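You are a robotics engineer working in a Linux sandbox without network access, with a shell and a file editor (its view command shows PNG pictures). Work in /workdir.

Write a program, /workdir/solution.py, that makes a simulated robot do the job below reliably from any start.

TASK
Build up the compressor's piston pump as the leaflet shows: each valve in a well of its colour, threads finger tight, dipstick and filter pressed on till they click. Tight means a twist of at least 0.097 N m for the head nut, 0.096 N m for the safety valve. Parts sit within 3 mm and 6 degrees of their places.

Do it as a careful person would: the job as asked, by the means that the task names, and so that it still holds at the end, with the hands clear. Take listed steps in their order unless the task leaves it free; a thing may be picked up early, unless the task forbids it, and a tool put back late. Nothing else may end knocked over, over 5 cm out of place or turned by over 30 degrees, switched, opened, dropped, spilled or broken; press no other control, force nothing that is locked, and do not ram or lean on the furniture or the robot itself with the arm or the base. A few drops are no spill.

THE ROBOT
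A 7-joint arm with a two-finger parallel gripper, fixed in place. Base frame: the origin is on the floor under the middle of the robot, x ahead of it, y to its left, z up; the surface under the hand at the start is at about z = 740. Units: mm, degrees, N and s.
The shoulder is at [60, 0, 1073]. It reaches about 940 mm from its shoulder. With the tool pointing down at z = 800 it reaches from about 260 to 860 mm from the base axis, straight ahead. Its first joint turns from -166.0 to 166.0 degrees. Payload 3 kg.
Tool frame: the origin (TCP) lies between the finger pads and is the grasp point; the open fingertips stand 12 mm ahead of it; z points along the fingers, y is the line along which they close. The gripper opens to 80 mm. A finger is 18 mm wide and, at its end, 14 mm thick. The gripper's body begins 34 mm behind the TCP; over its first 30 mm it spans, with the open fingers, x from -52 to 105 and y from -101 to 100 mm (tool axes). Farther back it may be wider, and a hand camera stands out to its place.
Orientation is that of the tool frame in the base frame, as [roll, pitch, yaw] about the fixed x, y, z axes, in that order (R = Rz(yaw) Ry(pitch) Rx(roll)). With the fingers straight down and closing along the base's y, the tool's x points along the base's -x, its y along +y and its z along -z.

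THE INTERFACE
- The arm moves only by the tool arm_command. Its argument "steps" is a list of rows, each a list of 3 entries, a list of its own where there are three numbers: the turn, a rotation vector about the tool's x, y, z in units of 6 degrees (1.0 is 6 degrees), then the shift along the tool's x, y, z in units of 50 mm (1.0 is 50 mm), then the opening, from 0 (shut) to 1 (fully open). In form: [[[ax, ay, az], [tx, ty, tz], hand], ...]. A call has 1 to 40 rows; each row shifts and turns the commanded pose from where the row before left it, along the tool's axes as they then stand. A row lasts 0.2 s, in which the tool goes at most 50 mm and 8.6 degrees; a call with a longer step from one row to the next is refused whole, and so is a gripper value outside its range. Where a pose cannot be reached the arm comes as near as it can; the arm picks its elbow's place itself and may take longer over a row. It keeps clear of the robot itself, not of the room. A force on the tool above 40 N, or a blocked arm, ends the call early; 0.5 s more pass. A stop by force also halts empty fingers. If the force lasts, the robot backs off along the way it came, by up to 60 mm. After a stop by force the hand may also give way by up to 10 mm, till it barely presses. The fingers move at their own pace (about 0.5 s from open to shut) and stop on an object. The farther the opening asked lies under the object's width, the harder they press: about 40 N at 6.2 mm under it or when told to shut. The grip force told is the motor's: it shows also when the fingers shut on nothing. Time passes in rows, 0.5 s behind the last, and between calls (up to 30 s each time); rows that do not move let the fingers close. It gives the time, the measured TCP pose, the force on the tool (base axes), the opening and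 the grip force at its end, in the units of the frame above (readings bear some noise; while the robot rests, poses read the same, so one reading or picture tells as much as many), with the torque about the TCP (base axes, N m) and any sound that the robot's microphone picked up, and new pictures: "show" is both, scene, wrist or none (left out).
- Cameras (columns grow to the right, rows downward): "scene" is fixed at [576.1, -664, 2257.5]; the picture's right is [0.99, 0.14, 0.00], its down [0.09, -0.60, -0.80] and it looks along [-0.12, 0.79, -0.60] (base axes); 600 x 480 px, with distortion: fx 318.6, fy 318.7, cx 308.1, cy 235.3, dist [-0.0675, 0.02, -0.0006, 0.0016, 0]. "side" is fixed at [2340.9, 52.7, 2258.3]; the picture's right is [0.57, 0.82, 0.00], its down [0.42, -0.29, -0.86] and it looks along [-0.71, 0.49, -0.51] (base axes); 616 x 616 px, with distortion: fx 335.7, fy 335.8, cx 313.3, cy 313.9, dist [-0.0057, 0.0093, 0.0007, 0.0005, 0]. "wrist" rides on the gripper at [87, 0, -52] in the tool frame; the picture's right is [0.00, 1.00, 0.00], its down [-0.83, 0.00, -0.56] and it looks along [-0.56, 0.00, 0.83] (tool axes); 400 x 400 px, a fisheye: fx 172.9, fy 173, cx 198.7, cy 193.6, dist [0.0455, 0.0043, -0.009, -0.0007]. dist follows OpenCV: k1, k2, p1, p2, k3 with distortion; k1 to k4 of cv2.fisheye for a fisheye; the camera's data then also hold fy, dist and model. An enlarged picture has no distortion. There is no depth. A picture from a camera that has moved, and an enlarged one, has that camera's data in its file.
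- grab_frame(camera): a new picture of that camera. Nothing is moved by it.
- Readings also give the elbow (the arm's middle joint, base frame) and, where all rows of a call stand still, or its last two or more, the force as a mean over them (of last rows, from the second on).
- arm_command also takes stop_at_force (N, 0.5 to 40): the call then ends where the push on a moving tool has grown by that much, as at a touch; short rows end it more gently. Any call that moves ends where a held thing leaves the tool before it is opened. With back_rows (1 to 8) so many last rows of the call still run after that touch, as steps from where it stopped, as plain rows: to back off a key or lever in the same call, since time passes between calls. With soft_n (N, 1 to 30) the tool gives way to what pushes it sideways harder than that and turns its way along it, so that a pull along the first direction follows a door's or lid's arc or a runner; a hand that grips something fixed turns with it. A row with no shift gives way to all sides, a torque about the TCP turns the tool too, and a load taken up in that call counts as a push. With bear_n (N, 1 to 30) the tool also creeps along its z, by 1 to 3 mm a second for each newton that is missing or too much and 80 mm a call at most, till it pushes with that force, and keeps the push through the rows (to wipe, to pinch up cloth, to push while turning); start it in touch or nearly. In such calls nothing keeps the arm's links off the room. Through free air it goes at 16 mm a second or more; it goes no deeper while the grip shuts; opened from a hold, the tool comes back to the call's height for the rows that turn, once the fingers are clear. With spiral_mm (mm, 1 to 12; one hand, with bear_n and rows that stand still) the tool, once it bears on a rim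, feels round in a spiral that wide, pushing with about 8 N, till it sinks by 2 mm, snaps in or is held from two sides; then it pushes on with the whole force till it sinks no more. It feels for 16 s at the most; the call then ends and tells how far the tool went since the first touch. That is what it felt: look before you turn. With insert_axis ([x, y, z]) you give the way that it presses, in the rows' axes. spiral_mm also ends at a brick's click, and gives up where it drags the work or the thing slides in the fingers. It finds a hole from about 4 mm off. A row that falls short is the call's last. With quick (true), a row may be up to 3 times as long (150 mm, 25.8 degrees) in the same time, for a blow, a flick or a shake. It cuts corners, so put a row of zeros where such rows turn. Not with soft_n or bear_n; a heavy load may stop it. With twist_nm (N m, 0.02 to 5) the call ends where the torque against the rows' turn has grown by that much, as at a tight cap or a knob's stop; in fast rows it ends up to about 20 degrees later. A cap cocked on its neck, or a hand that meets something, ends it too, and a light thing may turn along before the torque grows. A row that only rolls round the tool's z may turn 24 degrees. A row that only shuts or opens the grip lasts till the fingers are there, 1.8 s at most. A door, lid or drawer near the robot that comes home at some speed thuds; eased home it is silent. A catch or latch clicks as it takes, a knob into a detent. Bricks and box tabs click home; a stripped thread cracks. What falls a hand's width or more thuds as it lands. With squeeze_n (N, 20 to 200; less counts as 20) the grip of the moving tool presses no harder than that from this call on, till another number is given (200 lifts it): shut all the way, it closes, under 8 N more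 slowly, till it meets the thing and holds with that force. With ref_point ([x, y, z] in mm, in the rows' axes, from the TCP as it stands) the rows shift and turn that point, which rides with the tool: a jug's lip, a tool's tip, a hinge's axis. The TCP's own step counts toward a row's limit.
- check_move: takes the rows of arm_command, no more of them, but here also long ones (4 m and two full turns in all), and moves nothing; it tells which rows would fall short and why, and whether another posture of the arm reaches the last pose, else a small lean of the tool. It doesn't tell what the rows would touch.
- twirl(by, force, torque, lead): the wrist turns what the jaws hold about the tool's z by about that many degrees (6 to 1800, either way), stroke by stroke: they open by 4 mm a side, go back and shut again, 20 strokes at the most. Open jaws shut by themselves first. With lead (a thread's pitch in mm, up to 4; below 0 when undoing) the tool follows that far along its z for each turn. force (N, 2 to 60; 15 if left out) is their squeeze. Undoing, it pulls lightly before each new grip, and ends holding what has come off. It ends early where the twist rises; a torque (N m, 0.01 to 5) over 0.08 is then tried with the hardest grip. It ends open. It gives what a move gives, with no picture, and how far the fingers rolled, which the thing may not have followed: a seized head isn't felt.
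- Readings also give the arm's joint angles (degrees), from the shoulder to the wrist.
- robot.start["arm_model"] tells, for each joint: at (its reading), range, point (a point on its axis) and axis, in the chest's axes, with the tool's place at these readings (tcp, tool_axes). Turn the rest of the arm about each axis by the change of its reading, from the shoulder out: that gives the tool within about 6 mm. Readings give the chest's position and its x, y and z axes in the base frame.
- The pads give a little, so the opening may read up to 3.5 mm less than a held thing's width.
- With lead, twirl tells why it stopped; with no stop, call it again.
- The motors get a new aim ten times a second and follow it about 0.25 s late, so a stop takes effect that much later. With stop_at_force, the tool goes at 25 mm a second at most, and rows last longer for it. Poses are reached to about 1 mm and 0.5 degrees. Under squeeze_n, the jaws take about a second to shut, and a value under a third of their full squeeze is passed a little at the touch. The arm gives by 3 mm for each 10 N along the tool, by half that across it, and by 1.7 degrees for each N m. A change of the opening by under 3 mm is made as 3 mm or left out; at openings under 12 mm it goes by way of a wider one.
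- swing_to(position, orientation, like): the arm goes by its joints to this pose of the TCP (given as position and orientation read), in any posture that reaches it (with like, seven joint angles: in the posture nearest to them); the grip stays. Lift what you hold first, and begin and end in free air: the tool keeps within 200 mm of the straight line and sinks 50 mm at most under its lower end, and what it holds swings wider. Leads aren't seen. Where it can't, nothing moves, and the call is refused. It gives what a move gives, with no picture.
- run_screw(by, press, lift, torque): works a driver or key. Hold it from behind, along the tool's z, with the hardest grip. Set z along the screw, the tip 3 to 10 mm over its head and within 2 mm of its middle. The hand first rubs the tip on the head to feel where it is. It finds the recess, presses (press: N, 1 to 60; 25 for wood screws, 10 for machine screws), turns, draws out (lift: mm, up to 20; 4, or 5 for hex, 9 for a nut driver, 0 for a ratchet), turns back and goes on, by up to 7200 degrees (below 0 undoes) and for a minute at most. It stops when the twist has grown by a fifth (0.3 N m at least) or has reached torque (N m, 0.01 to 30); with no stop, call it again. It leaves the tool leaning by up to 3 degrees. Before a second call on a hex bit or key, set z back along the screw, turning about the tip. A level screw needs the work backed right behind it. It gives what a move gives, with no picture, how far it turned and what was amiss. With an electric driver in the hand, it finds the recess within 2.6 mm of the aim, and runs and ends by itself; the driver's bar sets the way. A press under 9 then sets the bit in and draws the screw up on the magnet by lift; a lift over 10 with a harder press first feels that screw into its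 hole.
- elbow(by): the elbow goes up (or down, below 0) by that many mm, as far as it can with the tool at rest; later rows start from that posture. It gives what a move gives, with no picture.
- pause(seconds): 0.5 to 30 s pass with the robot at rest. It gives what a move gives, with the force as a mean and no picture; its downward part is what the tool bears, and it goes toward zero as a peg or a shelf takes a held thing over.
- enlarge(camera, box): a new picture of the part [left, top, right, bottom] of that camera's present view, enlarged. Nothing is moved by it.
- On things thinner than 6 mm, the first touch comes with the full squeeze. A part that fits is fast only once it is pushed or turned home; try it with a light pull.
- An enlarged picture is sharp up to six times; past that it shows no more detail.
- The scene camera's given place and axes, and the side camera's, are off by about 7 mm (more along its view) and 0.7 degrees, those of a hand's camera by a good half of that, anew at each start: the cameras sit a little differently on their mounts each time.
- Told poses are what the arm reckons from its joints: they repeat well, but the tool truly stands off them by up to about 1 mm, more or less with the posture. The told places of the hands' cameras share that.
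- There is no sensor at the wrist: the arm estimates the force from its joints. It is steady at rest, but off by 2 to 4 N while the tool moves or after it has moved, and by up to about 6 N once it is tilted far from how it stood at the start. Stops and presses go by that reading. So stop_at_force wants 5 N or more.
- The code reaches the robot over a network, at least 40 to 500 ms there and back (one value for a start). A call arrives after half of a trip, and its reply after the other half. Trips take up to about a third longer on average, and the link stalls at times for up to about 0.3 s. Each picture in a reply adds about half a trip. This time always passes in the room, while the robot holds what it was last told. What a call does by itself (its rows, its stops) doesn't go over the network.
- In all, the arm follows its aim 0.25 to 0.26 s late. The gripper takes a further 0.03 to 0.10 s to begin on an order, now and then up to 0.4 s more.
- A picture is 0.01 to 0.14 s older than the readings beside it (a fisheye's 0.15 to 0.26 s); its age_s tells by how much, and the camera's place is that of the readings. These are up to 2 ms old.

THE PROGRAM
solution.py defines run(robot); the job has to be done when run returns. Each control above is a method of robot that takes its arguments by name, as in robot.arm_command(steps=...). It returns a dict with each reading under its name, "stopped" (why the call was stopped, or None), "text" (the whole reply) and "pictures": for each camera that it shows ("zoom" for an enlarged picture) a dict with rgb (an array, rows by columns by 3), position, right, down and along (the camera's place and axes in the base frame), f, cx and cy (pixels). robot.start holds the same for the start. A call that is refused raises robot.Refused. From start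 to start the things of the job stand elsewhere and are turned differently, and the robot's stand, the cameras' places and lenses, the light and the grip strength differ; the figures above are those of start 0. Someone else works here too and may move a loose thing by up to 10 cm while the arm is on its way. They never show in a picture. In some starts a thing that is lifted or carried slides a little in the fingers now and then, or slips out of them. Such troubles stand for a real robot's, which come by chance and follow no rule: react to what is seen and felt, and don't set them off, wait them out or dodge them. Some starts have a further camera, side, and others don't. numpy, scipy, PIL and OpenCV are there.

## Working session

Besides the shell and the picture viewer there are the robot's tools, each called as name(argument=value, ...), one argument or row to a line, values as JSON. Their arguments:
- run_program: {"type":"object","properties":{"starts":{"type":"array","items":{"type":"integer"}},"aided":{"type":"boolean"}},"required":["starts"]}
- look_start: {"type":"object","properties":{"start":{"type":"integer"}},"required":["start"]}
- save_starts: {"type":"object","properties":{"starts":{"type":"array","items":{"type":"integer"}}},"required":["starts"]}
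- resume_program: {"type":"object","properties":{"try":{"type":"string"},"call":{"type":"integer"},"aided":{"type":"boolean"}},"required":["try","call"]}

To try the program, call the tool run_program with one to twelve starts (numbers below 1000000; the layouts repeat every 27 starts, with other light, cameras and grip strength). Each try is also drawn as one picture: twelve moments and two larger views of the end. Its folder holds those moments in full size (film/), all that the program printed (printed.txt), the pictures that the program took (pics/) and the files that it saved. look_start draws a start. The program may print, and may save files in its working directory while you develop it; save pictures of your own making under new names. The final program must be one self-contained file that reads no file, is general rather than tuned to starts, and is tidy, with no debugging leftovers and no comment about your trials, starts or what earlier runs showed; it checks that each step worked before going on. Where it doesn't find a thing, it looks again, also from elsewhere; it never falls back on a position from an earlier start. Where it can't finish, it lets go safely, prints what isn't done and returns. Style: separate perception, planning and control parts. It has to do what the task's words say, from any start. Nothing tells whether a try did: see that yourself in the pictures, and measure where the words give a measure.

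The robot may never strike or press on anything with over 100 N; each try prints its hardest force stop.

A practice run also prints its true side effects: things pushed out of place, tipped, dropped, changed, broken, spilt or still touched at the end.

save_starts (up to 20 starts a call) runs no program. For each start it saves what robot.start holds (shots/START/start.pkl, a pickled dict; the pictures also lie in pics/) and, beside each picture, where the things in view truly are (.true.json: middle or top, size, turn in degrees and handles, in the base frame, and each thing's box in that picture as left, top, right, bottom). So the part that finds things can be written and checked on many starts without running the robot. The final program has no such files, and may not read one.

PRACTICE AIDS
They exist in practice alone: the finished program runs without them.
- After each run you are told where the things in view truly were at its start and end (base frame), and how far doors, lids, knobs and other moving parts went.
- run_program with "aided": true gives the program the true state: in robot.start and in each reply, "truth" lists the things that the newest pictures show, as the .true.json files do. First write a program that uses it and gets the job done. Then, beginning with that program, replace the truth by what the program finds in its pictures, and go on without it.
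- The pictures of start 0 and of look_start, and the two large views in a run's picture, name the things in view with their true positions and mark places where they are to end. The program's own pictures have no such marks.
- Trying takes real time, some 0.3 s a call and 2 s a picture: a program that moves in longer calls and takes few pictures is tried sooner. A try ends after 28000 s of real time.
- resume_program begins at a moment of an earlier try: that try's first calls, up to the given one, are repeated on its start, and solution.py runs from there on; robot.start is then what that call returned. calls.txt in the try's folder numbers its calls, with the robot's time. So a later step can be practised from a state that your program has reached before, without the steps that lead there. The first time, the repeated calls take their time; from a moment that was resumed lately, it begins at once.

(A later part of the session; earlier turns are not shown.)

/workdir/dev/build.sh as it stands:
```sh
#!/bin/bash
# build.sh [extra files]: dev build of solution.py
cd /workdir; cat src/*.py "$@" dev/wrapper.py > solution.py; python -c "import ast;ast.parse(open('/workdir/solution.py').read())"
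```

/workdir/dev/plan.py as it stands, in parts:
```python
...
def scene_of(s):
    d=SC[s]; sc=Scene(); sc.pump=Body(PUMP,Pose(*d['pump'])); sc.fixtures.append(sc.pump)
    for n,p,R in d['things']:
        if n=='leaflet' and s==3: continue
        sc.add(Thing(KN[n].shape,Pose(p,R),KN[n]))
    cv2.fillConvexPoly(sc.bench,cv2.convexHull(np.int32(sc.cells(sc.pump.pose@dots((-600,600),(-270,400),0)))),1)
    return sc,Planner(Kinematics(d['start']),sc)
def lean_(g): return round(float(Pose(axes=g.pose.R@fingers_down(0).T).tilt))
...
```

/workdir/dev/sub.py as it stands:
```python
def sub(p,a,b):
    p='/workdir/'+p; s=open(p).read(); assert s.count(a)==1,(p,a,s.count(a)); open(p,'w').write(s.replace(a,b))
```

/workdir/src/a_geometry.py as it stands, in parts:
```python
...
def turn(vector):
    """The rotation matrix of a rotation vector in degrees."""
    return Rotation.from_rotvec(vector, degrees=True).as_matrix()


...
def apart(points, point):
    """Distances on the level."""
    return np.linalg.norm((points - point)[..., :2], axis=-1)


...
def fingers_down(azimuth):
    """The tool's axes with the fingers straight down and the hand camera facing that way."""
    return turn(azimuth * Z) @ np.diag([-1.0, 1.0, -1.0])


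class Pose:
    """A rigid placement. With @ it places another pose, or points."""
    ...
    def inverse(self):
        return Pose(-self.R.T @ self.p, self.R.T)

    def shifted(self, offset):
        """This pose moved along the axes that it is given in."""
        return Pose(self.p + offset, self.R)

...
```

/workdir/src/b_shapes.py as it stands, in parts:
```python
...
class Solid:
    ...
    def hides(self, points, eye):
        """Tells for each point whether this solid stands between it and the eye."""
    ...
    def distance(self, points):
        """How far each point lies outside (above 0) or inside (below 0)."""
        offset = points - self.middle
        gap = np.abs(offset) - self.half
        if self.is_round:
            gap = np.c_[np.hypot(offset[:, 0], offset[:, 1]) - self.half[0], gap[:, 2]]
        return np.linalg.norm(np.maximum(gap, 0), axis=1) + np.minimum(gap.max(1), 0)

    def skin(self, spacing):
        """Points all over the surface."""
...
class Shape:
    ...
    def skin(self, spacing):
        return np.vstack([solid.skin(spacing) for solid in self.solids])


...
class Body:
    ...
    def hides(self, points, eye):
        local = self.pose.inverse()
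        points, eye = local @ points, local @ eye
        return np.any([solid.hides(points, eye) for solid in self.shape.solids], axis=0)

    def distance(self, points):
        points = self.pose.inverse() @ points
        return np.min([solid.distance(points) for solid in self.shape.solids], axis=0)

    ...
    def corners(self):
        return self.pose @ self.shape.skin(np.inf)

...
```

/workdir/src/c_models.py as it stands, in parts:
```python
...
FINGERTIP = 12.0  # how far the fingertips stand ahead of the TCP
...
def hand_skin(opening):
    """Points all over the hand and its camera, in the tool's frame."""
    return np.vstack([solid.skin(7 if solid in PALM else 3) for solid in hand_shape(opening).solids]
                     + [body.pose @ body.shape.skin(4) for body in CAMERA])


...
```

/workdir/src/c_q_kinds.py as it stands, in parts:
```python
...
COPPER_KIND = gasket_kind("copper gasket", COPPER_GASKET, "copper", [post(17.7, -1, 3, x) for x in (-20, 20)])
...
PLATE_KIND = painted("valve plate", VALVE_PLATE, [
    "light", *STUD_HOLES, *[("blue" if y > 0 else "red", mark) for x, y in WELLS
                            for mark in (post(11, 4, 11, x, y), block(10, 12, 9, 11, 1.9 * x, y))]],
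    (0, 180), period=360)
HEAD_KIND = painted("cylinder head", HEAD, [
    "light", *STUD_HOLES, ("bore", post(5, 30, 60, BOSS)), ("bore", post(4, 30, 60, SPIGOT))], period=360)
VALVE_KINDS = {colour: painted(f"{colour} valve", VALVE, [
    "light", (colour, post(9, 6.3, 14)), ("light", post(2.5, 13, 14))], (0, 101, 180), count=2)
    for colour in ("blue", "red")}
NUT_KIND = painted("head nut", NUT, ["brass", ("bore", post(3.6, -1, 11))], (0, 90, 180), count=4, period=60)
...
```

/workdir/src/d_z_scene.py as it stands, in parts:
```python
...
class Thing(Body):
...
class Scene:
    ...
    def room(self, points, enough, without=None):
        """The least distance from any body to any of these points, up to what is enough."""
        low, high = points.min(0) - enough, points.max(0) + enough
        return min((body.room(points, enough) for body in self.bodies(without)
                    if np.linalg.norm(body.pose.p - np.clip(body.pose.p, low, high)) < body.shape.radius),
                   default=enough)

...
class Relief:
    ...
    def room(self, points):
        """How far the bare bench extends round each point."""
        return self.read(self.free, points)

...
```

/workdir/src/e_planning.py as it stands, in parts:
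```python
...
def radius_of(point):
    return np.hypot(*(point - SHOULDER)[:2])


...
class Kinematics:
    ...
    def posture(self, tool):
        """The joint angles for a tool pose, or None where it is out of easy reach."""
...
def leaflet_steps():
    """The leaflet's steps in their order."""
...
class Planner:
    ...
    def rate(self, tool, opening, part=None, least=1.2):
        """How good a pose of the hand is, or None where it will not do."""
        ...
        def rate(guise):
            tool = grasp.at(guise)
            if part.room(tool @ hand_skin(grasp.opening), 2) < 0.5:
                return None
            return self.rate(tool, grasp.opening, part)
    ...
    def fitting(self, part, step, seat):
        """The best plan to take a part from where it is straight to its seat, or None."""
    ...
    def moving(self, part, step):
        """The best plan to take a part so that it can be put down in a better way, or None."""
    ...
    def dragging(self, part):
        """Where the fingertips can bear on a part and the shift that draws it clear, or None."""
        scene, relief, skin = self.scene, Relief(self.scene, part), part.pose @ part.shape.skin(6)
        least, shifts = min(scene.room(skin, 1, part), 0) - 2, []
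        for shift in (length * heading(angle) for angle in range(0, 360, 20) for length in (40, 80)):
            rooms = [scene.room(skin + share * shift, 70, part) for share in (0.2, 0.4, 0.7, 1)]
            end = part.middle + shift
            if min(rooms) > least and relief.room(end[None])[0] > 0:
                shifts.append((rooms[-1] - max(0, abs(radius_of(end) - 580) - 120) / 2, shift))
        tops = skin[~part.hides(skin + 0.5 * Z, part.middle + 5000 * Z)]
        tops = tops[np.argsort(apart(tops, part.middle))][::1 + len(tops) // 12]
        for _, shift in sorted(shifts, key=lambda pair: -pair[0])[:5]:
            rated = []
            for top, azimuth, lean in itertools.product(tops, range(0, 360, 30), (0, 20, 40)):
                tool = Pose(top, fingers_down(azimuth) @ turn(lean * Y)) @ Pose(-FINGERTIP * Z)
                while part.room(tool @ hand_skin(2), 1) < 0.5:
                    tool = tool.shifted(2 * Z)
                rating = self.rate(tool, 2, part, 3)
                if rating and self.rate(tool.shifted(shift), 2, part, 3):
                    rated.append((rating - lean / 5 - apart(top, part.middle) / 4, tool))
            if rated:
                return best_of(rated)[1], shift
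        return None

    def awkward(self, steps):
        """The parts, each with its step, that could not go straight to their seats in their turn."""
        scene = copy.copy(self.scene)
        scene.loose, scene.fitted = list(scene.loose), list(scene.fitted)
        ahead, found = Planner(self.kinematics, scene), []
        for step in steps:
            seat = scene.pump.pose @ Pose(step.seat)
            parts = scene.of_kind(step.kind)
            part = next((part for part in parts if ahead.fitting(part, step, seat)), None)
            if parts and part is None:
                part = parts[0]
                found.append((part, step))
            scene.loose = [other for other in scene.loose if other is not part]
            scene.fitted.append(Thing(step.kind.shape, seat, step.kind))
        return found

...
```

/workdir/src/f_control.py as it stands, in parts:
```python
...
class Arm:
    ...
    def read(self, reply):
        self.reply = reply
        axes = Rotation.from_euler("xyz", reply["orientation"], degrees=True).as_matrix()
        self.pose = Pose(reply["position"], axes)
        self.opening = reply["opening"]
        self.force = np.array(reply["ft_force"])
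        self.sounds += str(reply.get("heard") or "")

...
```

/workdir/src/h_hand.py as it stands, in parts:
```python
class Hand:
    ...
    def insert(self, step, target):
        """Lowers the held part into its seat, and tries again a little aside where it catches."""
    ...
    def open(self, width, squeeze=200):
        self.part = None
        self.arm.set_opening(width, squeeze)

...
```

```bash
cd /workdir/dev && cat > t6.py <<'EOF'
from plan import *
sc,pl=scene_of(4); steps=leaflet_steps(); P=sc.pump.pose
for kind,pose in ((PLATE_KIND,P@Pose((18,-90,-108.5),turn(6*X))),(COPPER_KIND,P@Pose((10,-80,-108),turn(6*X))),(COPPER_KIND,P@Pose((10,-190,-112),turn(30*Z))),(NUT_KIND,P@Pose((10,-47,-105.5))),(VALVE_KINDS['red'],P@Pose((-20,50,-105.5))),(HEAD_KIND,P@Pose((0,-85,-112),turn(35*X)))):
    step=next(s for s in steps if s.kind is kind); t=Thing(kind.shape,pose,kind); old=list(sc.loose); sc.loose=[o for o in sc.loose if np.min(o.distance(t.corners()))>10 and apart(o.middle,t.middle)>50]+[t]
    t0=time.time(); f=pl.fitting(t,step,P@Pose(step.seat)); t1=time.time(); m=pl.moving(t,step); t2=time.time(); d=pl.dragging(t); t3=time.time()
    print(kind.name,'fit',f and (lean_(f.grasp),f.grasp.floor),'%.1f'%(t1-t0),'mv',m and (lean_(m.grasp),m.grasp.pose.p,m.grasp.rake),'%.1f'%(t2-t1),'drag',d and (P.R.T@(d[0].p-t.middle),180-d[0].tilt,P.R.T@d[1]),'%.1f'%(t3-t2))
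    sc.loose=old
EOF
python t6.py
```

```text
valve plate fit None 0.0 mv None 24.8 drag (array([-24.  , -17.23,  17.22]), np.float64(0.0), array([ 32.74, -22.99,   0.  ])) 3.4
copper gasket fit None 0.2 mv None 1.9 drag (array([ 24.  , -27.93,  11.82]), np.float64(0.0), array([ 22.9, -32.8,   0. ])) 3.2
copper gasket fit (33, 0) 0.1 mv (33, array([0., 0., 0.]), 0) 0.6 drag (array([ 0.  ,  0.  , 14.75]), np.float64(0.0), array([-72.55, -33.72,   0.  ])) 4.2
head nut fit None 0.0 mv None 14.9 drag None 15.1
red valve fit None 0.2 mv None 22.0 drag None 17.0
cylinder head fit None 0.0 mv None 0.0 drag (array([-0.  ,  0.43, 37.39]), np.float64(0.0), array([ 32.74, -22.99,   0.  ])) 4.1
```

```bash
cd /workdir/dev && cat > t7.py <<'EOF'
from plan import *
sc,pl=scene_of(4); steps=leaflet_steps(); P=sc.pump.pose
for kind,pose in ((NUT_KIND,P@Pose((10,-47,-105.5))),(VALVE_KINDS['red'],P@Pose((-20,50,-105.5)))):
    t=Thing(kind.shape,pose,kind); sc.loose=[t]; s=np.sign((P.inverse()@pose).p[1])
    for lean in (0,20,30,40,50,60,70,80):
        out=[]
        for cam in (1,-1):
            R=P.R@fingers_down(90*s*cam)@turn(-cam*lean*Y)
            top=pose@np.array([0,0,kind.shape.high[2]])+P.R[:,1]*s*4
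            tool=Pose(top,R)@Pose(-FINGERTIP*Z)
            while t.room(tool@hand_skin(2),1)<.5: tool=tool.shifted(2*Z)
            q=pl.kinematics.posture(tool)
            out.append((round(float((P.R.T@R[:,2])[1]),2),round(float(sc.room(tool@hand_skin(2),12,t)),1),q is not None,pl.rate(tool,2,t,3)))
        print(kind.name,lean,out)
EOF
python t7.py
```

```text
head nut 0 [(0.0, -8.9, True, None), (0.0, -17.0, True, None)]
head nut 20 [(-0.34, -18.9, True, None), (-0.34, -18.9, True, None)]
head nut 30 [(-0.5, -19.0, True, None), (-0.5, -19.4, True, None)]
head nut 40 [(-0.64, -18.2, True, None), (-0.64, -22.0, True, None)]
head nut 50 [(-0.77, -22.7, False, None), (-0.77, -24.3, False, None)]
head nut 60 [(-0.87, -28.7, False, None), (-0.87, -28.7, False, None)]
head nut 70 [(-0.94, -28.9, False, None), (-0.94, -28.9, False, None)]
head nut 80 [(-0.98, -29.0, False, None), (-0.98, -29.0, False, None)]
red valve 0 [(0.0, -7.4, True, None), (0.0, -18.5, True, None)]
red valve 20 [(0.34, -17.3, True, None), (0.34, -19.3, True, None)]
red valve 30 [(0.5, -19.1, False, None), (0.5, -19.3, False, None)]
red valve 40 [(0.64, -17.8, False, None), (0.64, -20.4, False, None)]
red valve 50 [(0.77, -19.7, False, None), (0.77, -25.5, False, None)]
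red valve 60 [(0.87, -25.2, False, None), (0.87, -29.1, False, None)]
red valve 70 [(0.94, -29.1, False, None), (0.94, -29.1, False, None)]
red valve 80 [(0.98, -28.7, False, None), (0.98, -28.7, False, None)]
```

```bash
cd /workdir/dev && sed -i 's/turn(-cam\*lean\*Y)/turn(cam*lean*Y)/' t7.py && python t7.py
```

```text
head nut 0 [(0.0, -8.9, True, None), (0.0, -17.0, True, None)]
head nut 20 [(0.34, -1.1, True, None), (0.34, -11.4, True, None)]
head nut 30 [(0.5, 5.2, True, np.float64(10.52383592900827)), (0.5, 1.5, True, None)]
head nut 40 [(0.64, 6.1, False, None), (0.64, 6.1, False, None)]
head nut 50 [(0.77, 7.1, False, None), (0.77, 7.1, False, None)]
head nut 60 [(0.87, 6.2, False, None), (0.87, 6.2, False, None)]
head nut 70 [(0.94, 9.5, False, None), (0.94, 9.5, False, None)]
head nut 80 [(0.98, 11.1, False, None), (0.98, 11.1, False, None)]
red valve 0 [(0.0, -7.4, True, None), (0.0, -18.5, True, None)]
red valve 20 [(-0.34, 2.4, True, None), (-0.34, -8.4, True, None)]
red valve 30 [(-0.5, 8.2, False, None), (-0.5, 4.5, False, None)]
red valve 40 [(-0.64, 9.1, False, None), (-0.64, 9.1, False, None)]
red valve 50 [(-0.77, 10.2, False, None), (-0.77, 10.2, False, None)]
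red valve 60 [(-0.87, 11.5, False, None), (-0.87, 11.5, False, None)]
red valve 70 [(-0.94, 12.0, False, None), (-0.94, 12.0, False, None)]
red valve 80 [(-0.98, 12.0, False, None), (-0.98, 12.0, False, None)]
```

```bash
cd /workdir && cat > /tmp/ed2.py <<'EOF'
import sys; sys.path.insert(0,'/workdir/dev')
from sub import sub
s=open('/workdir/src/e_planning.py').read()
a=s.index('        tops = skin[~part.hides(skin + 0.5 * Z'); b=s.index('    def awkward(')
s=s[:a]+'''        tops = skin[~part.hides(skin + 0.5 * Z, part.middle + 5000 * Z)]
        tops, touches = tops[np.argsort(apart(tops, part.middle))][::1 + len(tops) // 12], []
        for top, azimuth, lean, aside in itertools.product(
                tops, range(0, 360, 30), (0, -15, -22, -30, -45, 20), (0, 6)):
            axes = scene.pump.pose.R @ fingers_down(azimuth) @ turn(lean * Y)
            tool = Pose(top, axes) @ Pose((aside, 0, -FINGERTIP))
            while part.room(tool @ hand_skin(2), 1) < 0.5:
                tool = tool.shifted(2 * Z)
            touches.append((abs(lean) / 5 + aside / 3 + apart(top, part.middle) / 4, tool))
        best, way = -np.inf, None
        for cost, tool in sorted(touches, key=lambda touch: touch[0]):
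            rating = best < self.BEST - cost and self.rate(tool, 2, part)
            for merit, shift in sorted(shifts, key=lambda pair: -pair[0])[:6] if rating else ():
                if best < rating - cost and self.rate(tool.shifted(shift), 2, part, 3):
                    best, way = rating - cost, (tool, shift)
        return way

'''+s[b:]
open('/workdir/src/e_planning.py','w').write(s)
sub('src/e_planning.py','''            for merit, shift in sorted(shifts, key=lambda pair: -pair[0])[:6] if rating else ():''','''            for _, shift in sorted(shifts, key=lambda pair: -pair[0])[:6] if rating else ():''')
sub('src/e_planning.py','''                shifts.append((rooms[-1] - max(0, abs(radius_of(end) - 580) - 120) / 2, shift))''','''                shifts.append((np.mean(rooms) - max(0, abs(radius_of(end) - 580) - 120) / 4, shift))''')
EOF
python /tmp/ed2.py; dev/build.sh; cd dev; sed -i 's/m=pl.moving(t,step)/m=None/' t6.py; python t6.py
```

```text
valve plate fit None 0.0 mv None 0.0 drag (array([-0.  , -3.63, 18.56]), np.float64(15.000000000000114), array([ 22.9, -32.8,   0. ])) 3.0
copper gasket fit None 0.2 mv None 0.0 drag (array([ 0.  , -4.57, 15.87]), np.float64(22.000000000000057), array([ 10.3 , -38.65,   0.  ])) 2.9
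copper gasket fit (33, 0) 0.1 mv None 0.0 drag (array([ 0.  ,  0.  , 14.75]), np.float64(1.7075472840133443e-06), array([-72.55, -33.72,   0.  ])) 2.2
head nut fit None 0.0 mv None 0.0 drag (array([  2.06, -17.36,  14.39]), np.float64(30.00000000000003), array([ 65.47, -45.97,   0.  ])) 10.7
red valve fit None 0.2 mv None 0.0 drag None 14.2
cylinder head fit None 0.0 mv None 0.0 drag (array([-0.  ,  0.43, 37.39]), np.float64(1.7075472840133443e-06), array([ 32.74, -22.99,   0.  ])) 7.2
```

run_program(
  starts=[6,7,8,9,10,11,12,13,14,15],
  aided=true,
)

```text
start 6: the program ran to its end; ended at 301 s after 259 calls; force stops 0; side effects: none; picture: runs/040_start6/film.png
truly, at the start (base frame, mm): copper gasket middle [163.0, 626.0, 755.0], turned -32.0 degrees; valve plate middle [23.0, 731.0, 745.0], turned 118.0 degrees; delivery valve middle [428.0, 383.0, 747.0], turned 125.0 degrees; delivery valve middle [758.0, 283.0, 747.0], turned -27.0 degrees; intake valve middle [567.0, 452.0, 747.0], turned 119.0 degrees; intake valve middle [468.0, 335.0, 747.0], turned -81.0 degrees; head gasket middle [213.0, 708.0, 755.0], turned -32.0 degrees; cylinder head middle [753.0, 385.0, 767.0], turned -119.0 degrees; pleated element middle [578.0, 588.0, 751.0], turned 116.0 degrees; head nut middle [258.0, 464.0, 745.0], turned 108.0 degrees; head nut middle [268.0, 594.0, 745.0], turned -164.0 degrees; head nut middle [496.0, 278.0, 745.0], turned -5.0 degrees; pump dipstick middle [341.0, 775.0, 750.0], turned 152.0 degrees; safety valve middle [265.0, 794.0, 793.0], turned -14.0 degrees; filter base middle [602.0, 144.0, 749.0], turned -72.0 degrees; filter cover middle [555.0, 300.0, 754.0], turned 36.0 degrees
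truly, at the end (base frame, mm): copper gasket middle [163.0, 626.0, 755.0], turned -32.0 degrees; valve plate middle [23.0, 731.0, 745.0], turned 118.0 degrees; delivery valve middle [428.0, 383.0, 747.0], turned 125.0 degrees; delivery valve middle [758.0, 283.0, 747.0], turned -27.0 degrees; intake valve middle [567.0, 452.0, 747.0], turned 119.0 degrees; intake valve middle [468.0, 335.0, 747.0], turned -81.0 degrees; head gasket middle [213.0, 708.0, 755.0], turned -32.0 degrees; cylinder head middle [753.0, 385.0, 767.0], turned -119.0 degrees; pleated element middle [623.0, 364.0, 751.0], turned 131.0 degrees; head nut middle [496.0, 278.0, 745.0], turned -5.0 degrees; pump dipstick middle [704.0, 205.0, 750.0], turned -22.0 degrees; safety valve middle [265.0, 794.0, 793.0], turned -14.0 degrees; filter base middle [602.0, 144.0, 749.0], turned -72.0 degrees; filter cover middle [555.0, 300.0, 754.0], turned 36.0 degrees
Stopped: no copper gasket was found.
Not done: copper gasket, dipstick, valve plate, blue valve, blue valve, red valve, red valve, head gasket, cylinder head, head nut, head nut, head nut, head nut, safety valve, filter base, filter element, filter cover
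cpu 69 s, 259 calls

start 7: the program ran to its end; ended at 1504 s after 712 calls; force stops 1, the hardest at 40 N; side effects: none; picture: runs/040_start7/film.png
truly, at the start (base frame, mm): copper gasket middle [106.0, 400.0, 755.0], turned -37.0 degrees; valve plate middle [286.0, 560.0, 745.0], turned -47.0 degrees; delivery valve middle [459.0, 186.0, 747.0], turned 130.0 degrees; delivery valve middle [582.0, 119.0, 747.0], turned -2.0 degrees; intake valve middle [383.0, 240.0, 747.0], turned 128.0 degrees; intake valve middle [653.0, -47.0, 747.0], turned 25.0 degrees; head gasket middle [164.0, 477.0, 755.0], turned -37.0 degrees; cylinder head middle [729.0, 196.0, 767.0], turned -173.0 degrees; pleated element middle [329.0, 216.0, 751.0], turned -53.0 degrees; head nut middle [282.0, 445.0, 745.0], turned 40.0 degrees; head nut middle [444.0, 573.0, 745.0], turned 78.0 degrees; head nut middle [298.0, 258.0, 745.0], turned 64.0 degrees; head nut middle [596.0, 171.0, 745.0], turned -170.0 degrees; pump dipstick middle [70.0, 642.0, 750.0], turned 50.0 degrees; safety valve middle [163.0, 658.0, 793.0], turned -54.0 degrees; filter base middle [600.0, 285.0, 749.0], turned 41.0 degrees
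truly, at the end (base frame, mm): copper gasket middle [424.0, 353.0, 853.0], turned -45.0 degrees; valve plate middle [425.0, 354.0, 859.0], turned -45.0 degrees; delivery valve middle [401.0, 359.0, 864.0], turned 137.0 degrees; delivery valve middle [430.0, 331.0, 864.0], turned 20.0 degrees; intake valve middle [419.0, 377.0, 864.0], turned 147.0 degrees; intake valve middle [448.0, 348.0, 864.0], turned 75.0 degrees; head gasket middle [425.0, 353.0, 864.0], turned -45.0 degrees; cylinder head middle [424.0, 353.0, 892.0], turned -45.0 degrees; pleated element middle [329.0, 216.0, 751.0], turned -53.0 degrees; head nut middle [474.0, 331.0, 896.0], turned 121.0 degrees; head nut middle [401.0, 403.0, 896.0], turned -154.0 degrees; head nut middle [371.0, 380.0, 896.0], turned 147.0 degrees; head nut middle [450.0, 301.0, 896.0], turned -42.0 degrees; pump dipstick middle [493.0, 285.0, 798.0], turned -55.0 degrees; safety valve middle [163.0, 658.0, 793.0], turned -54.0 degrees; filter base middle [656.0, 303.0, 749.0], turned -19.0 degrees
The red valve: it has slid too far in the fingers.
The head nut: it slipped out of the fingers.
The head nut: a stroke did not get through: stopped in row 1: the force on the tool passed its limit at 40 N (the readings are from after the stop); the commanded pose is now the measured one.
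Stopped: no head nut was found.
Not done: head nut, safety valve, filter base, filter element, filter cover
cpu 103 s, 712 calls

start 8: the program ran to its end; ended at 2610 s after 1541 calls; force stops 0; side effects: none; picture: runs/040_start8/film.png
truly, at the start (base frame, mm): copper gasket middle [-6.0, 560.0, 755.0], turned -45.0 degrees; valve plate middle [160.0, 735.0, 745.0], turned -102.0 degrees; delivery valve middle [141.0, 499.0, 747.0], turned -22.0 degrees; delivery valve middle [446.0, 203.0, 747.0], turned 5.0 degrees; intake valve middle [471.0, 310.0, 747.0], turned 37.0 degrees; intake valve middle [499.0, 164.0, 747.0], turned 108.0 degrees; head gasket middle [62.0, 628.0, 755.0], turned -45.0 degrees; cylinder head middle [603.0, 388.0, 767.0], turned -37.0 degrees; pleated element middle [168.0, 374.0, 751.0], turned 103.0 degrees; pump dipstick middle [170.0, 590.0, 750.0], turned -174.0 degrees; safety valve middle [-8.0, 716.0, 793.0], turned -44.0 degrees; filter base middle [455.0, 419.0, 749.0], turned 15.0 degrees; filter cover middle [394.0, 251.0, 754.0], turned 155.0 degrees; gasket rest middle [28.0, 594.0, 747.0], turned -45.0 degrees
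truly, at the end (base frame, mm): copper gasket middle [283.0, 494.0, 853.0], turned -45.0 degrees; valve plate middle [160.0, 735.0, 745.0], turned -102.0 degrees; delivery valve middle [141.0, 499.0, 747.0], turned -22.0 degrees; delivery valve middle [446.0, 203.0, 747.0], turned 5.0 degrees; intake valve middle [471.0, 310.0, 747.0], turned 37.0 degrees; intake valve middle [499.0, 164.0, 747.0], turned 108.0 degrees; head gasket middle [62.0, 628.0, 755.0], turned -45.0 degrees; cylinder head middle [603.0, 388.0, 767.0], turned -37.0 degrees; pleated element middle [168.0, 374.0, 751.0], turned 103.0 degrees; head nut middle [273.0, 286.0, 745.0], turned 81.0 degrees; head nut middle [364.0, 318.0, 745.0], turned -26.0 degrees; head nut middle [308.0, 201.0, 745.0], turned -56.0 degrees; head nut middle [551.0, 283.0, 745.0], turned -120.0 degrees; pump dipstick middle [272.0, 306.0, 750.0], turned -126.0 degrees; safety valve middle [-8.0, 716.0, 793.0], turned -44.0 degrees; filter base middle [455.0, 419.0, 749.0], turned 15.0 degrees
The dipstick: it slipped out of the fingers.
The dipstick: something is in the way of the fingers.
The dipstick: something is in the way of the fingers.
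The dipstick: something is in the way of the fingers.
The dipstick: something is in the way of the fingers.
The dipstick: something is in the way of the fingers.
The dipstick: something is in the way of the fingers.
Stopped: no dipstick was found.
Not done: dipstick, valve plate, blue valve, blue valve, red valve, red valve, head gasket, cylinder head, head nut, head nut, head nut, head nut, safety valve, filter base, filter element, filter cover
cpu 281 s, 1541 calls

start 9: the program ran to its end; ended at 1441 s after 694 calls; force stops 0; side effects: none; picture: runs/040_start9/film.png
truly, at the start (base frame, mm): copper gasket middle [28.0, 562.0, 755.0], turned -58.0 degrees; valve plate middle [309.0, 667.0, 745.0], turned 161.0 degrees; delivery valve middle [546.0, 121.0, 747.0], turned 167.0 degrees; delivery valve middle [410.0, 172.0, 747.0], turned -5.0 degrees; intake valve middle [484.0, 495.0, 747.0], turned 33.0 degrees; intake valve middle [315.0, 372.0, 747.0], turned -135.0 degrees; head gasket middle [109.0, 613.0, 755.0], turned -58.0 degrees; cylinder head middle [579.0, 35.0, 767.0], turned 27.0 degrees; pleated element middle [575.0, 352.0, 751.0], turned -44.0 degrees; head nut middle [194.0, 446.0, 745.0], turned -120.0 degrees; pump dipstick middle [234.0, 516.0, 753.0], turned -75.0 degrees; filter base middle [483.0, 584.0, 749.0], turned -125.0 degrees; filter cover middle [528.0, 410.0, 754.0], turned -4.0 degrees
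truly, at the end (base frame, mm): copper gasket middle [353.0, 495.0, 853.0], turned -45.0 degrees; valve plate middle [353.0, 496.0, 859.0], turned -45.0 degrees; head gasket middle [354.0, 495.0, 864.0], turned -45.0 degrees; cylinder head middle [353.0, 496.0, 892.0], turned -45.0 degrees; pleated element middle [342.0, 507.0, 923.0], turned -15.0 degrees; head nut middle [300.0, 521.0, 896.0], turned -85.0 degrees; head nut middle [380.0, 442.0, 896.0], turned -159.0 degrees; head nut middle [403.0, 473.0, 896.0], turned 43.0 degrees; pump dipstick middle [422.0, 427.0, 798.0], turned 12.0 degrees; safety valve middle [370.0, 479.0, 918.0], turned 45.0 degrees; filter base middle [341.0, 508.0, 916.0], turned -96.0 degrees; filter cover middle [341.0, 508.0, 926.0], turned -5.0 degrees; leaflet middle [651.0, 655.0, 873.0], turned -45.0 degrees; gasket rest middle [69.0, 588.0, 747.0], turned -58.0 degrees; drilled block middle [186.0, 771.0, 760.0], turned -44.0 degrees
The red valve: it has slid too far in the fingers.
cpu 76 s, 694 calls

start 10: the program ran to its end; ended at 758 s after 514 calls; force stops 0; side effects: none; picture: runs/040_start10/film.png
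truly, at the start (base frame, mm): copper gasket middle [45.0, 535.0, 755.0], turned -52.0 degrees; valve plate middle [209.0, 713.0, 745.0], turned -20.0 degrees; delivery valve middle [252.0, 425.0, 747.0], turned 12.0 degrees; delivery valve middle [501.0, 166.0, 747.0], turned -165.0 degrees; intake valve middle [450.0, 97.0, 747.0], turned -143.0 degrees; intake valve middle [293.0, 391.0, 747.0], turned 115.0 degrees; head gasket middle [121.0, 594.0, 755.0], turned -52.0 degrees; cylinder head middle [434.0, 275.0, 767.0], turned -100.0 degrees; pleated element middle [680.0, 198.0, 751.0], turned 39.0 degrees; head nut middle [213.0, 530.0, 745.0], turned 63.0 degrees; pump dipstick middle [21.0, 735.0, 750.0], turned -69.0 degrees; safety valve middle [94.0, 823.0, 793.0], turned -59.0 degrees; filter base middle [518.0, 492.0, 749.0], turned -145.0 degrees; filter cover middle [651.0, 303.0, 754.0], turned 164.0 degrees
truly, at the end (base frame, mm): copper gasket middle [354.0, 494.0, 853.0], turned -45.0 degrees; valve plate middle [354.0, 494.0, 859.0], turned -45.0 degrees; delivery valve middle [331.0, 499.0, 864.0], turned 24.0 degrees; delivery valve middle [359.0, 471.0, 864.0], turned -145.0 degrees; intake valve middle [348.0, 517.0, 864.0], turned -109.0 degrees; intake valve middle [376.0, 489.0, 864.0], turned 145.0 degrees; head gasket middle [354.0, 494.0, 864.0], turned -45.0 degrees; cylinder head middle [305.0, 406.0, 768.0], turned -53.0 degrees; pleated element middle [680.0, 198.0, 751.0], turned 39.0 degrees; pump dipstick middle [422.0, 426.0, 798.0], turned -1.0 degrees; safety valve middle [94.0, 823.0, 793.0], turned -59.0 degrees; filter base middle [522.0, 409.0, 749.0], turned -147.0 degrees; filter cover middle [651.0, 303.0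, 754.0], turned 164.0 degrees
The filter base: it is not where it was.
The blue valve: it slipped out of the fingers.
The cylinder head: it slipped out of the fingers.
Stopped: no cylinder head was found.
Not done: cylinder head, head nut, head nut, head nut, head nut, safety valve, filter base, filter element, filter cover
cpu 114 s, 514 calls

start 11: the program ran to its end; ended at 1430 s after 766 calls; force stops 0; side effects: none; picture: runs/040_start11/film.png
truly, at the start (base frame, mm): copper gasket middle [194.0, 460.0, 755.0], turned -32.0 degrees; valve plate middle [417.0, 637.0, 745.0], turned -172.0 degrees; delivery valve middle [393.0, 267.0, 747.0], turned -67.0 degrees; delivery valve middle [691.0, 197.0, 747.0], turned -4.0 degrees; intake valve middle [525.0, 175.0, 747.0], turned 17.0 degrees; intake valve middle [606.0, 296.0, 747.0], turned -147.0 degrees; head gasket middle [244.0, 542.0, 755.0], turned -32.0 degrees; cylinder head middle [780.0, 307.0, 767.0], turned 45.0 degrees; pleated element middle [586.0, 228.0, 751.0], turned -44.0 degrees; pump dipstick middle [279.0, 770.0, 750.0], turned -138.0 degrees; filter base middle [497.0, 257.0, 749.0], turned -126.0 degrees; filter cover middle [676.0, 97.0, 754.0], turned -71.0 degrees
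truly, at the end (base frame, mm): copper gasket middle [495.0, 425.0, 853.0], turned -45.0 degrees; valve plate middle [495.0, 424.0, 859.0], turned -45.0 degrees; delivery valve middle [501.0, 400.0, 864.0], turned 17.0 degrees; head gasket middle [495.0, 424.0, 864.0], turned -45.0 degrees; cylinder head middle [495.0, 424.0, 892.0], turned -45.0 degrees; pleated element middle [483.0, 436.0, 923.0], turned -29.0 degrees; head nut middle [442.0, 450.0, 896.0], turned -96.0 degrees; head nut middle [521.0, 371.0, 896.0], turned -44.0 degrees; head nut middle [544.0, 402.0, 896.0], turned -8.0 degrees; pump dipstick middle [564.0, 356.0, 798.0], turned -32.0 degrees; safety valve middle [512.0, 407.0, 918.0], turned 15.0 degrees; filter base middle [483.0, 436.0, 916.0], turned -111.0 degrees; filter cover middle [483.0, 436.0, 926.0], turned -40.0 degrees; leaflet middle [655.0, 685.0, 873.0], turned -44.0 degrees; gasket rest middle [219.0, 501.0, 747.0], turned -32.0 degrees
The valve plate: it slipped out of the fingers.
The head gasket: it slipped out of the fingers.
The head gasket: it slipped out of the fingers.
The head gasket: it slipped out of the fingers.
The head gasket: it slipped out of the fingers.
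cpu 88 s, 766 calls

start 12: the program ran to its end; ended at 1443 s after 718 calls; force stops 1, the hardest at 40 N; side effects: none; picture: runs/040_start12/film.png
truly, at the start (base frame, mm): copper gasket middle [74.0, 530.0, 755.0], turned -32.0 degrees; valve plate middle [202.0, 686.0, 745.0], turned -37.0 degrees; delivery valve middle [229.0, 396.0, 747.0], turned 92.0 degrees; delivery valve middle [283.0, 463.0, 747.0], turned 178.0 degrees; intake valve middle [320.0, 280.0, 747.0], turned 43.0 degrees; intake valve middle [298.0, 342.0, 747.0], turned 17.0 degrees; head gasket middle [125.0, 611.0, 755.0], turned -32.0 degrees; cylinder head middle [637.0, 366.0, 767.0], turned 79.0 degrees; pleated element middle [518.0, 382.0, 751.0], turned -53.0 degrees; head nut middle [306.0, 745.0, 745.0], turned -151.0 degrees; head nut middle [417.0, 282.0, 745.0], turned -114.0 degrees; head nut middle [473.0, 250.0, 745.0], turned -9.0 degrees; head nut middle [535.0, 219.0, 745.0], turned -38.0 degrees; pump dipstick middle [181.0, 459.0, 750.0], turned -122.0 degrees; safety valve middle [62.0, 719.0, 793.0], turned -51.0 degrees; filter base middle [534.0, 473.0, 749.0], turned 3.0 degrees
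truly, at the end (base frame, mm): copper gasket middle [354.0, 495.0, 853.0], turned -45.0 degrees; valve plate middle [354.0, 495.0, 859.0], turned -45.0 degrees; head gasket middle [354.0, 494.0, 864.0], turned -45.0 degrees; cylinder head middle [353.0, 495.0, 892.0], turned -45.0 degrees; pleated element middle [341.0, 507.0, 923.0], turned -55.0 degrees; head nut middle [403.0, 472.0, 896.0], turned -9.0 degrees; head nut middle [301.0, 521.0, 896.0], turned 40.0 degrees; head nut middle [331.0, 544.0, 896.0], turned 74.0 degrees; head nut middle [380.0, 442.0, 896.0], turned 81.0 degrees; pump dipstick middle [422.0, 426.0, 798.0], turned 53.0 degrees; safety valve middle [370.0, 478.0, 918.0], turned 46.0 degrees; filter base middle [341.0, 507.0, 916.0], turned 48.0 degrees; filter cover middle [341.0, 507.0, 926.0], turned 43.0 degrees; leaflet middle [523.0, 756.0, 873.0], turned -53.0 degrees; gasket rest middle [99.0, 570.0, 747.0], turned -32.0 degrees; drilled block middle [85.0, 738.0, 760.0], turned -51.0 degrees
The filter base: it is not where it was.
The dipstick: it slipped out of the fingers.
cpu 96 s, 718 calls

start 13: the program ran to its end; ended at 1826 s after 922 calls; force stops 0; side effects: none; picture: runs/040_start13/film.png
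truly, at the start (base frame, mm): copper gasket middle [171.0, 641.0, 755.0], turned -30.0 degrees; valve plate middle [392.0, 738.0, 745.0], turned -29.0 degrees; delivery valve middle [630.0, 222.0, 747.0], turned -4.0 degrees; intake valve middle [330.0, 321.0, 747.0], turned -132.0 degrees; head gasket middle [219.0, 725.0, 755.0], turned -30.0 degrees; cylinder head middle [521.0, 374.0, 767.0], turned -139.0 degrees; pleated element middle [577.0, 623.0, 751.0], turned 130.0 degrees; head nut middle [150.0, 792.0, 745.0], turned 67.0 degrees; pump dipstick middle [333.0, 488.0, 750.0], turned -82.0 degrees; safety valve middle [2.0, 715.0, 793.0], turned -43.0 degrees; filter base middle [693.0, 431.0, 749.0], turned 88.0 degrees; filter cover middle [551.0, 273.0, 754.0], turned -144.0 degrees
truly, at the end (base frame, mm): copper gasket middle [423.0, 566.0, 853.0], turned -45.0 degrees; valve plate middle [424.0, 566.0, 859.0], turned -45.0 degrees; delivery valve middle [429.0, 543.0, 864.0], turned 20.0 degrees; head gasket middle [423.0, 566.0, 864.0], turned -45.0 degrees; cylinder head middle [424.0, 565.0, 892.0], turned -45.0 degrees; pleated element middle [607.0, 594.0, 751.0], turned 130.0 degrees; pump dipstick middle [493.0, 497.0, 798.0], turned -19.0 degrees; filter base middle [693.0, 431.0, 749.0], turned 88.0 degrees; filter cover middle [551.0, 273.0, 754.0], turned -144.0 degrees
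The head nut: it has to be taken another way.
The filter element: it slipped out of the fingers.
The head gasket: it slipped out of the fingers.
The head gasket: it slipped out of the fingers.
The cylinder head: it slipped out of the fingers.
The head nut: it is not where it was.
The head nut: the hand cannot get at it.
The head nut: the hand cannot get at it.
Stopped: no head nut was found.
Not done: head nut, safety valve, filter base, filter element, filter cover
cpu 207 s, 922 calls

start 14: the program ran to its end; ended at 1229 s after 787 calls; force stops 0; side effects: none; picture: runs/040_start14/film.png
truly, at the start (base frame, mm): copper gasket middle [311.0, 494.0, 755.0], turned -97.0 degrees; valve plate middle [552.0, 720.0, 745.0], turned 10.0 degrees; delivery valve middle [298.0, -22.0, 747.0], turned -120.0 degrees; delivery valve middle [633.0, -120.0, 747.0], turned 165.0 degrees; intake valve middle [289.0, 54.0, 747.0], turned -126.0 degrees; intake valve middle [553.0, -267.0, 747.0], turned 7.0 degrees; head gasket middle [407.0, 482.0, 755.0], turned -97.0 degrees; cylinder head middle [344.0, 211.0, 767.0], turned -27.0 degrees; pleated element middle [381.0, -177.0, 751.0], turned -35.0 degrees; head nut middle [597.0, 481.0, 745.0], turned -169.0 degrees; head nut middle [384.0, 380.0, 745.0], turned 14.0 degrees; pump dipstick middle [335.0, 661.0, 750.0], turned 157.0 degrees; safety valve middle [506.0, 621.0, 793.0], turned -79.0 degrees; filter base middle [666.0, 205.0, 749.0], turned 178.0 degrees; filter cover middle [565.0, -99.0, 754.0], turned -83.0 degrees
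truly, at the end (base frame, mm): copper gasket middle [500.0, 199.0, 853.0], turned -90.0 degrees; valve plate middle [495.0, 741.0, 745.0], turned 8.0 degrees; delivery valve middle [337.0, -110.0, 747.0], turned -123.0 degrees; delivery valve middle [633.0, -120.0, 747.0], turned 165.0 degrees; intake valve middle [490.0, -193.0, 747.0], turned -140.0 degrees; intake valve middle [553.0, -267.0, 747.0], turned 7.0 degrees; head gasket middle [407.0, 482.0, 755.0], turned -97.0 degrees; cylinder head middle [344.0, 211.0, 767.0], turned -27.0 degrees; pleated element middle [381.0, -177.0, 751.0], turned -35.0 degrees; pump dipstick middle [500.0, 103.0, 798.0], turned -55.0 degrees; safety valve middle [506.0, 621.0, 793.0], turned -79.0 degrees; filter base middle [666.0, 205.0, 749.0], turned 178.0 degrees; filter cover middle [565.0, -99.0, 754.0], turned -83.0 degrees; spare tape roll middle [470.0, -850.0, 764.0], turned -90.0 degrees
The red valve: it is not where it was.
Stopped: no valve plate was found.
Not done: valve plate, blue valve, blue valve, red valve, red valve, head gasket, cylinder head, head nut, head nut, head nut, head nut, safety valve, filter base, filter element, filter cover
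cpu 407 s, 787 calls

start 15: the program ran to its end; ended at 1311 s after 627 calls; force stops 0; side effects: none; picture: runs/040_start15/film.png
truly, at the start (base frame, mm): copper gasket middle [186.0, 415.0, 755.0], turned -22.0 degrees; valve plate middle [492.0, 524.0, 745.0], turned -71.0 degrees; head gasket middle [222.0, 504.0, 755.0], turned -22.0 degrees; cylinder head middle [772.0, 245.0, 767.0], turned -151.0 degrees; pleated element middle [317.0, 292.0, 751.0], turned 52.0 degrees; pump dipstick middle [131.0, 630.0, 750.0], turned 147.0 degrees; safety valve middle [358.0, 571.0, 793.0], turned -9.0 degrees; filter base middle [621.0, 222.0, 749.0], turned 52.0 degrees; filter cover middle [631.0, 116.0, 754.0], turned 140.0 degrees; gasket rest middle [204.0, 460.0, 747.0], turned -22.0 degrees
truly, at the end (base frame, mm): copper gasket middle [496.0, 354.0, 853.0], turned -45.0 degrees; valve plate middle [495.0, 353.0, 859.0], turned -45.0 degrees; head gasket middle [495.0, 354.0, 864.0], turned -45.0 degrees; cylinder head middle [495.0, 353.0, 892.0], turned -45.0 degrees; pleated element middle [483.0, 366.0, 923.0], turned 51.0 degrees; head nut middle [544.0, 331.0, 896.0], turned -45.0 degrees; head nut middle [442.0, 380.0, 896.0], turned 73.0 degrees; head nut middle [521.0, 301.0, 896.0], turned -104.0 degrees; pump dipstick middle [563.0, 285.0, 798.0], turned -19.0 degrees; safety valve middle [512.0, 336.0, 918.0], turned 65.0 degrees; filter base middle [483.0, 365.0, 916.0], turned 66.0 degrees; filter cover middle [483.0, 365.0, 926.0], turned 169.0 degrees; drilled block middle [362.0, 601.0, 760.0], turned -9.0 degrees; leaflet middle [771.0, 531.0, 873.0], turned -48.0 degrees; gasket rest middle [204.0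, 460.0, 747.0], turned -22.0 degrees
cpu 61 s, 627 calls
```

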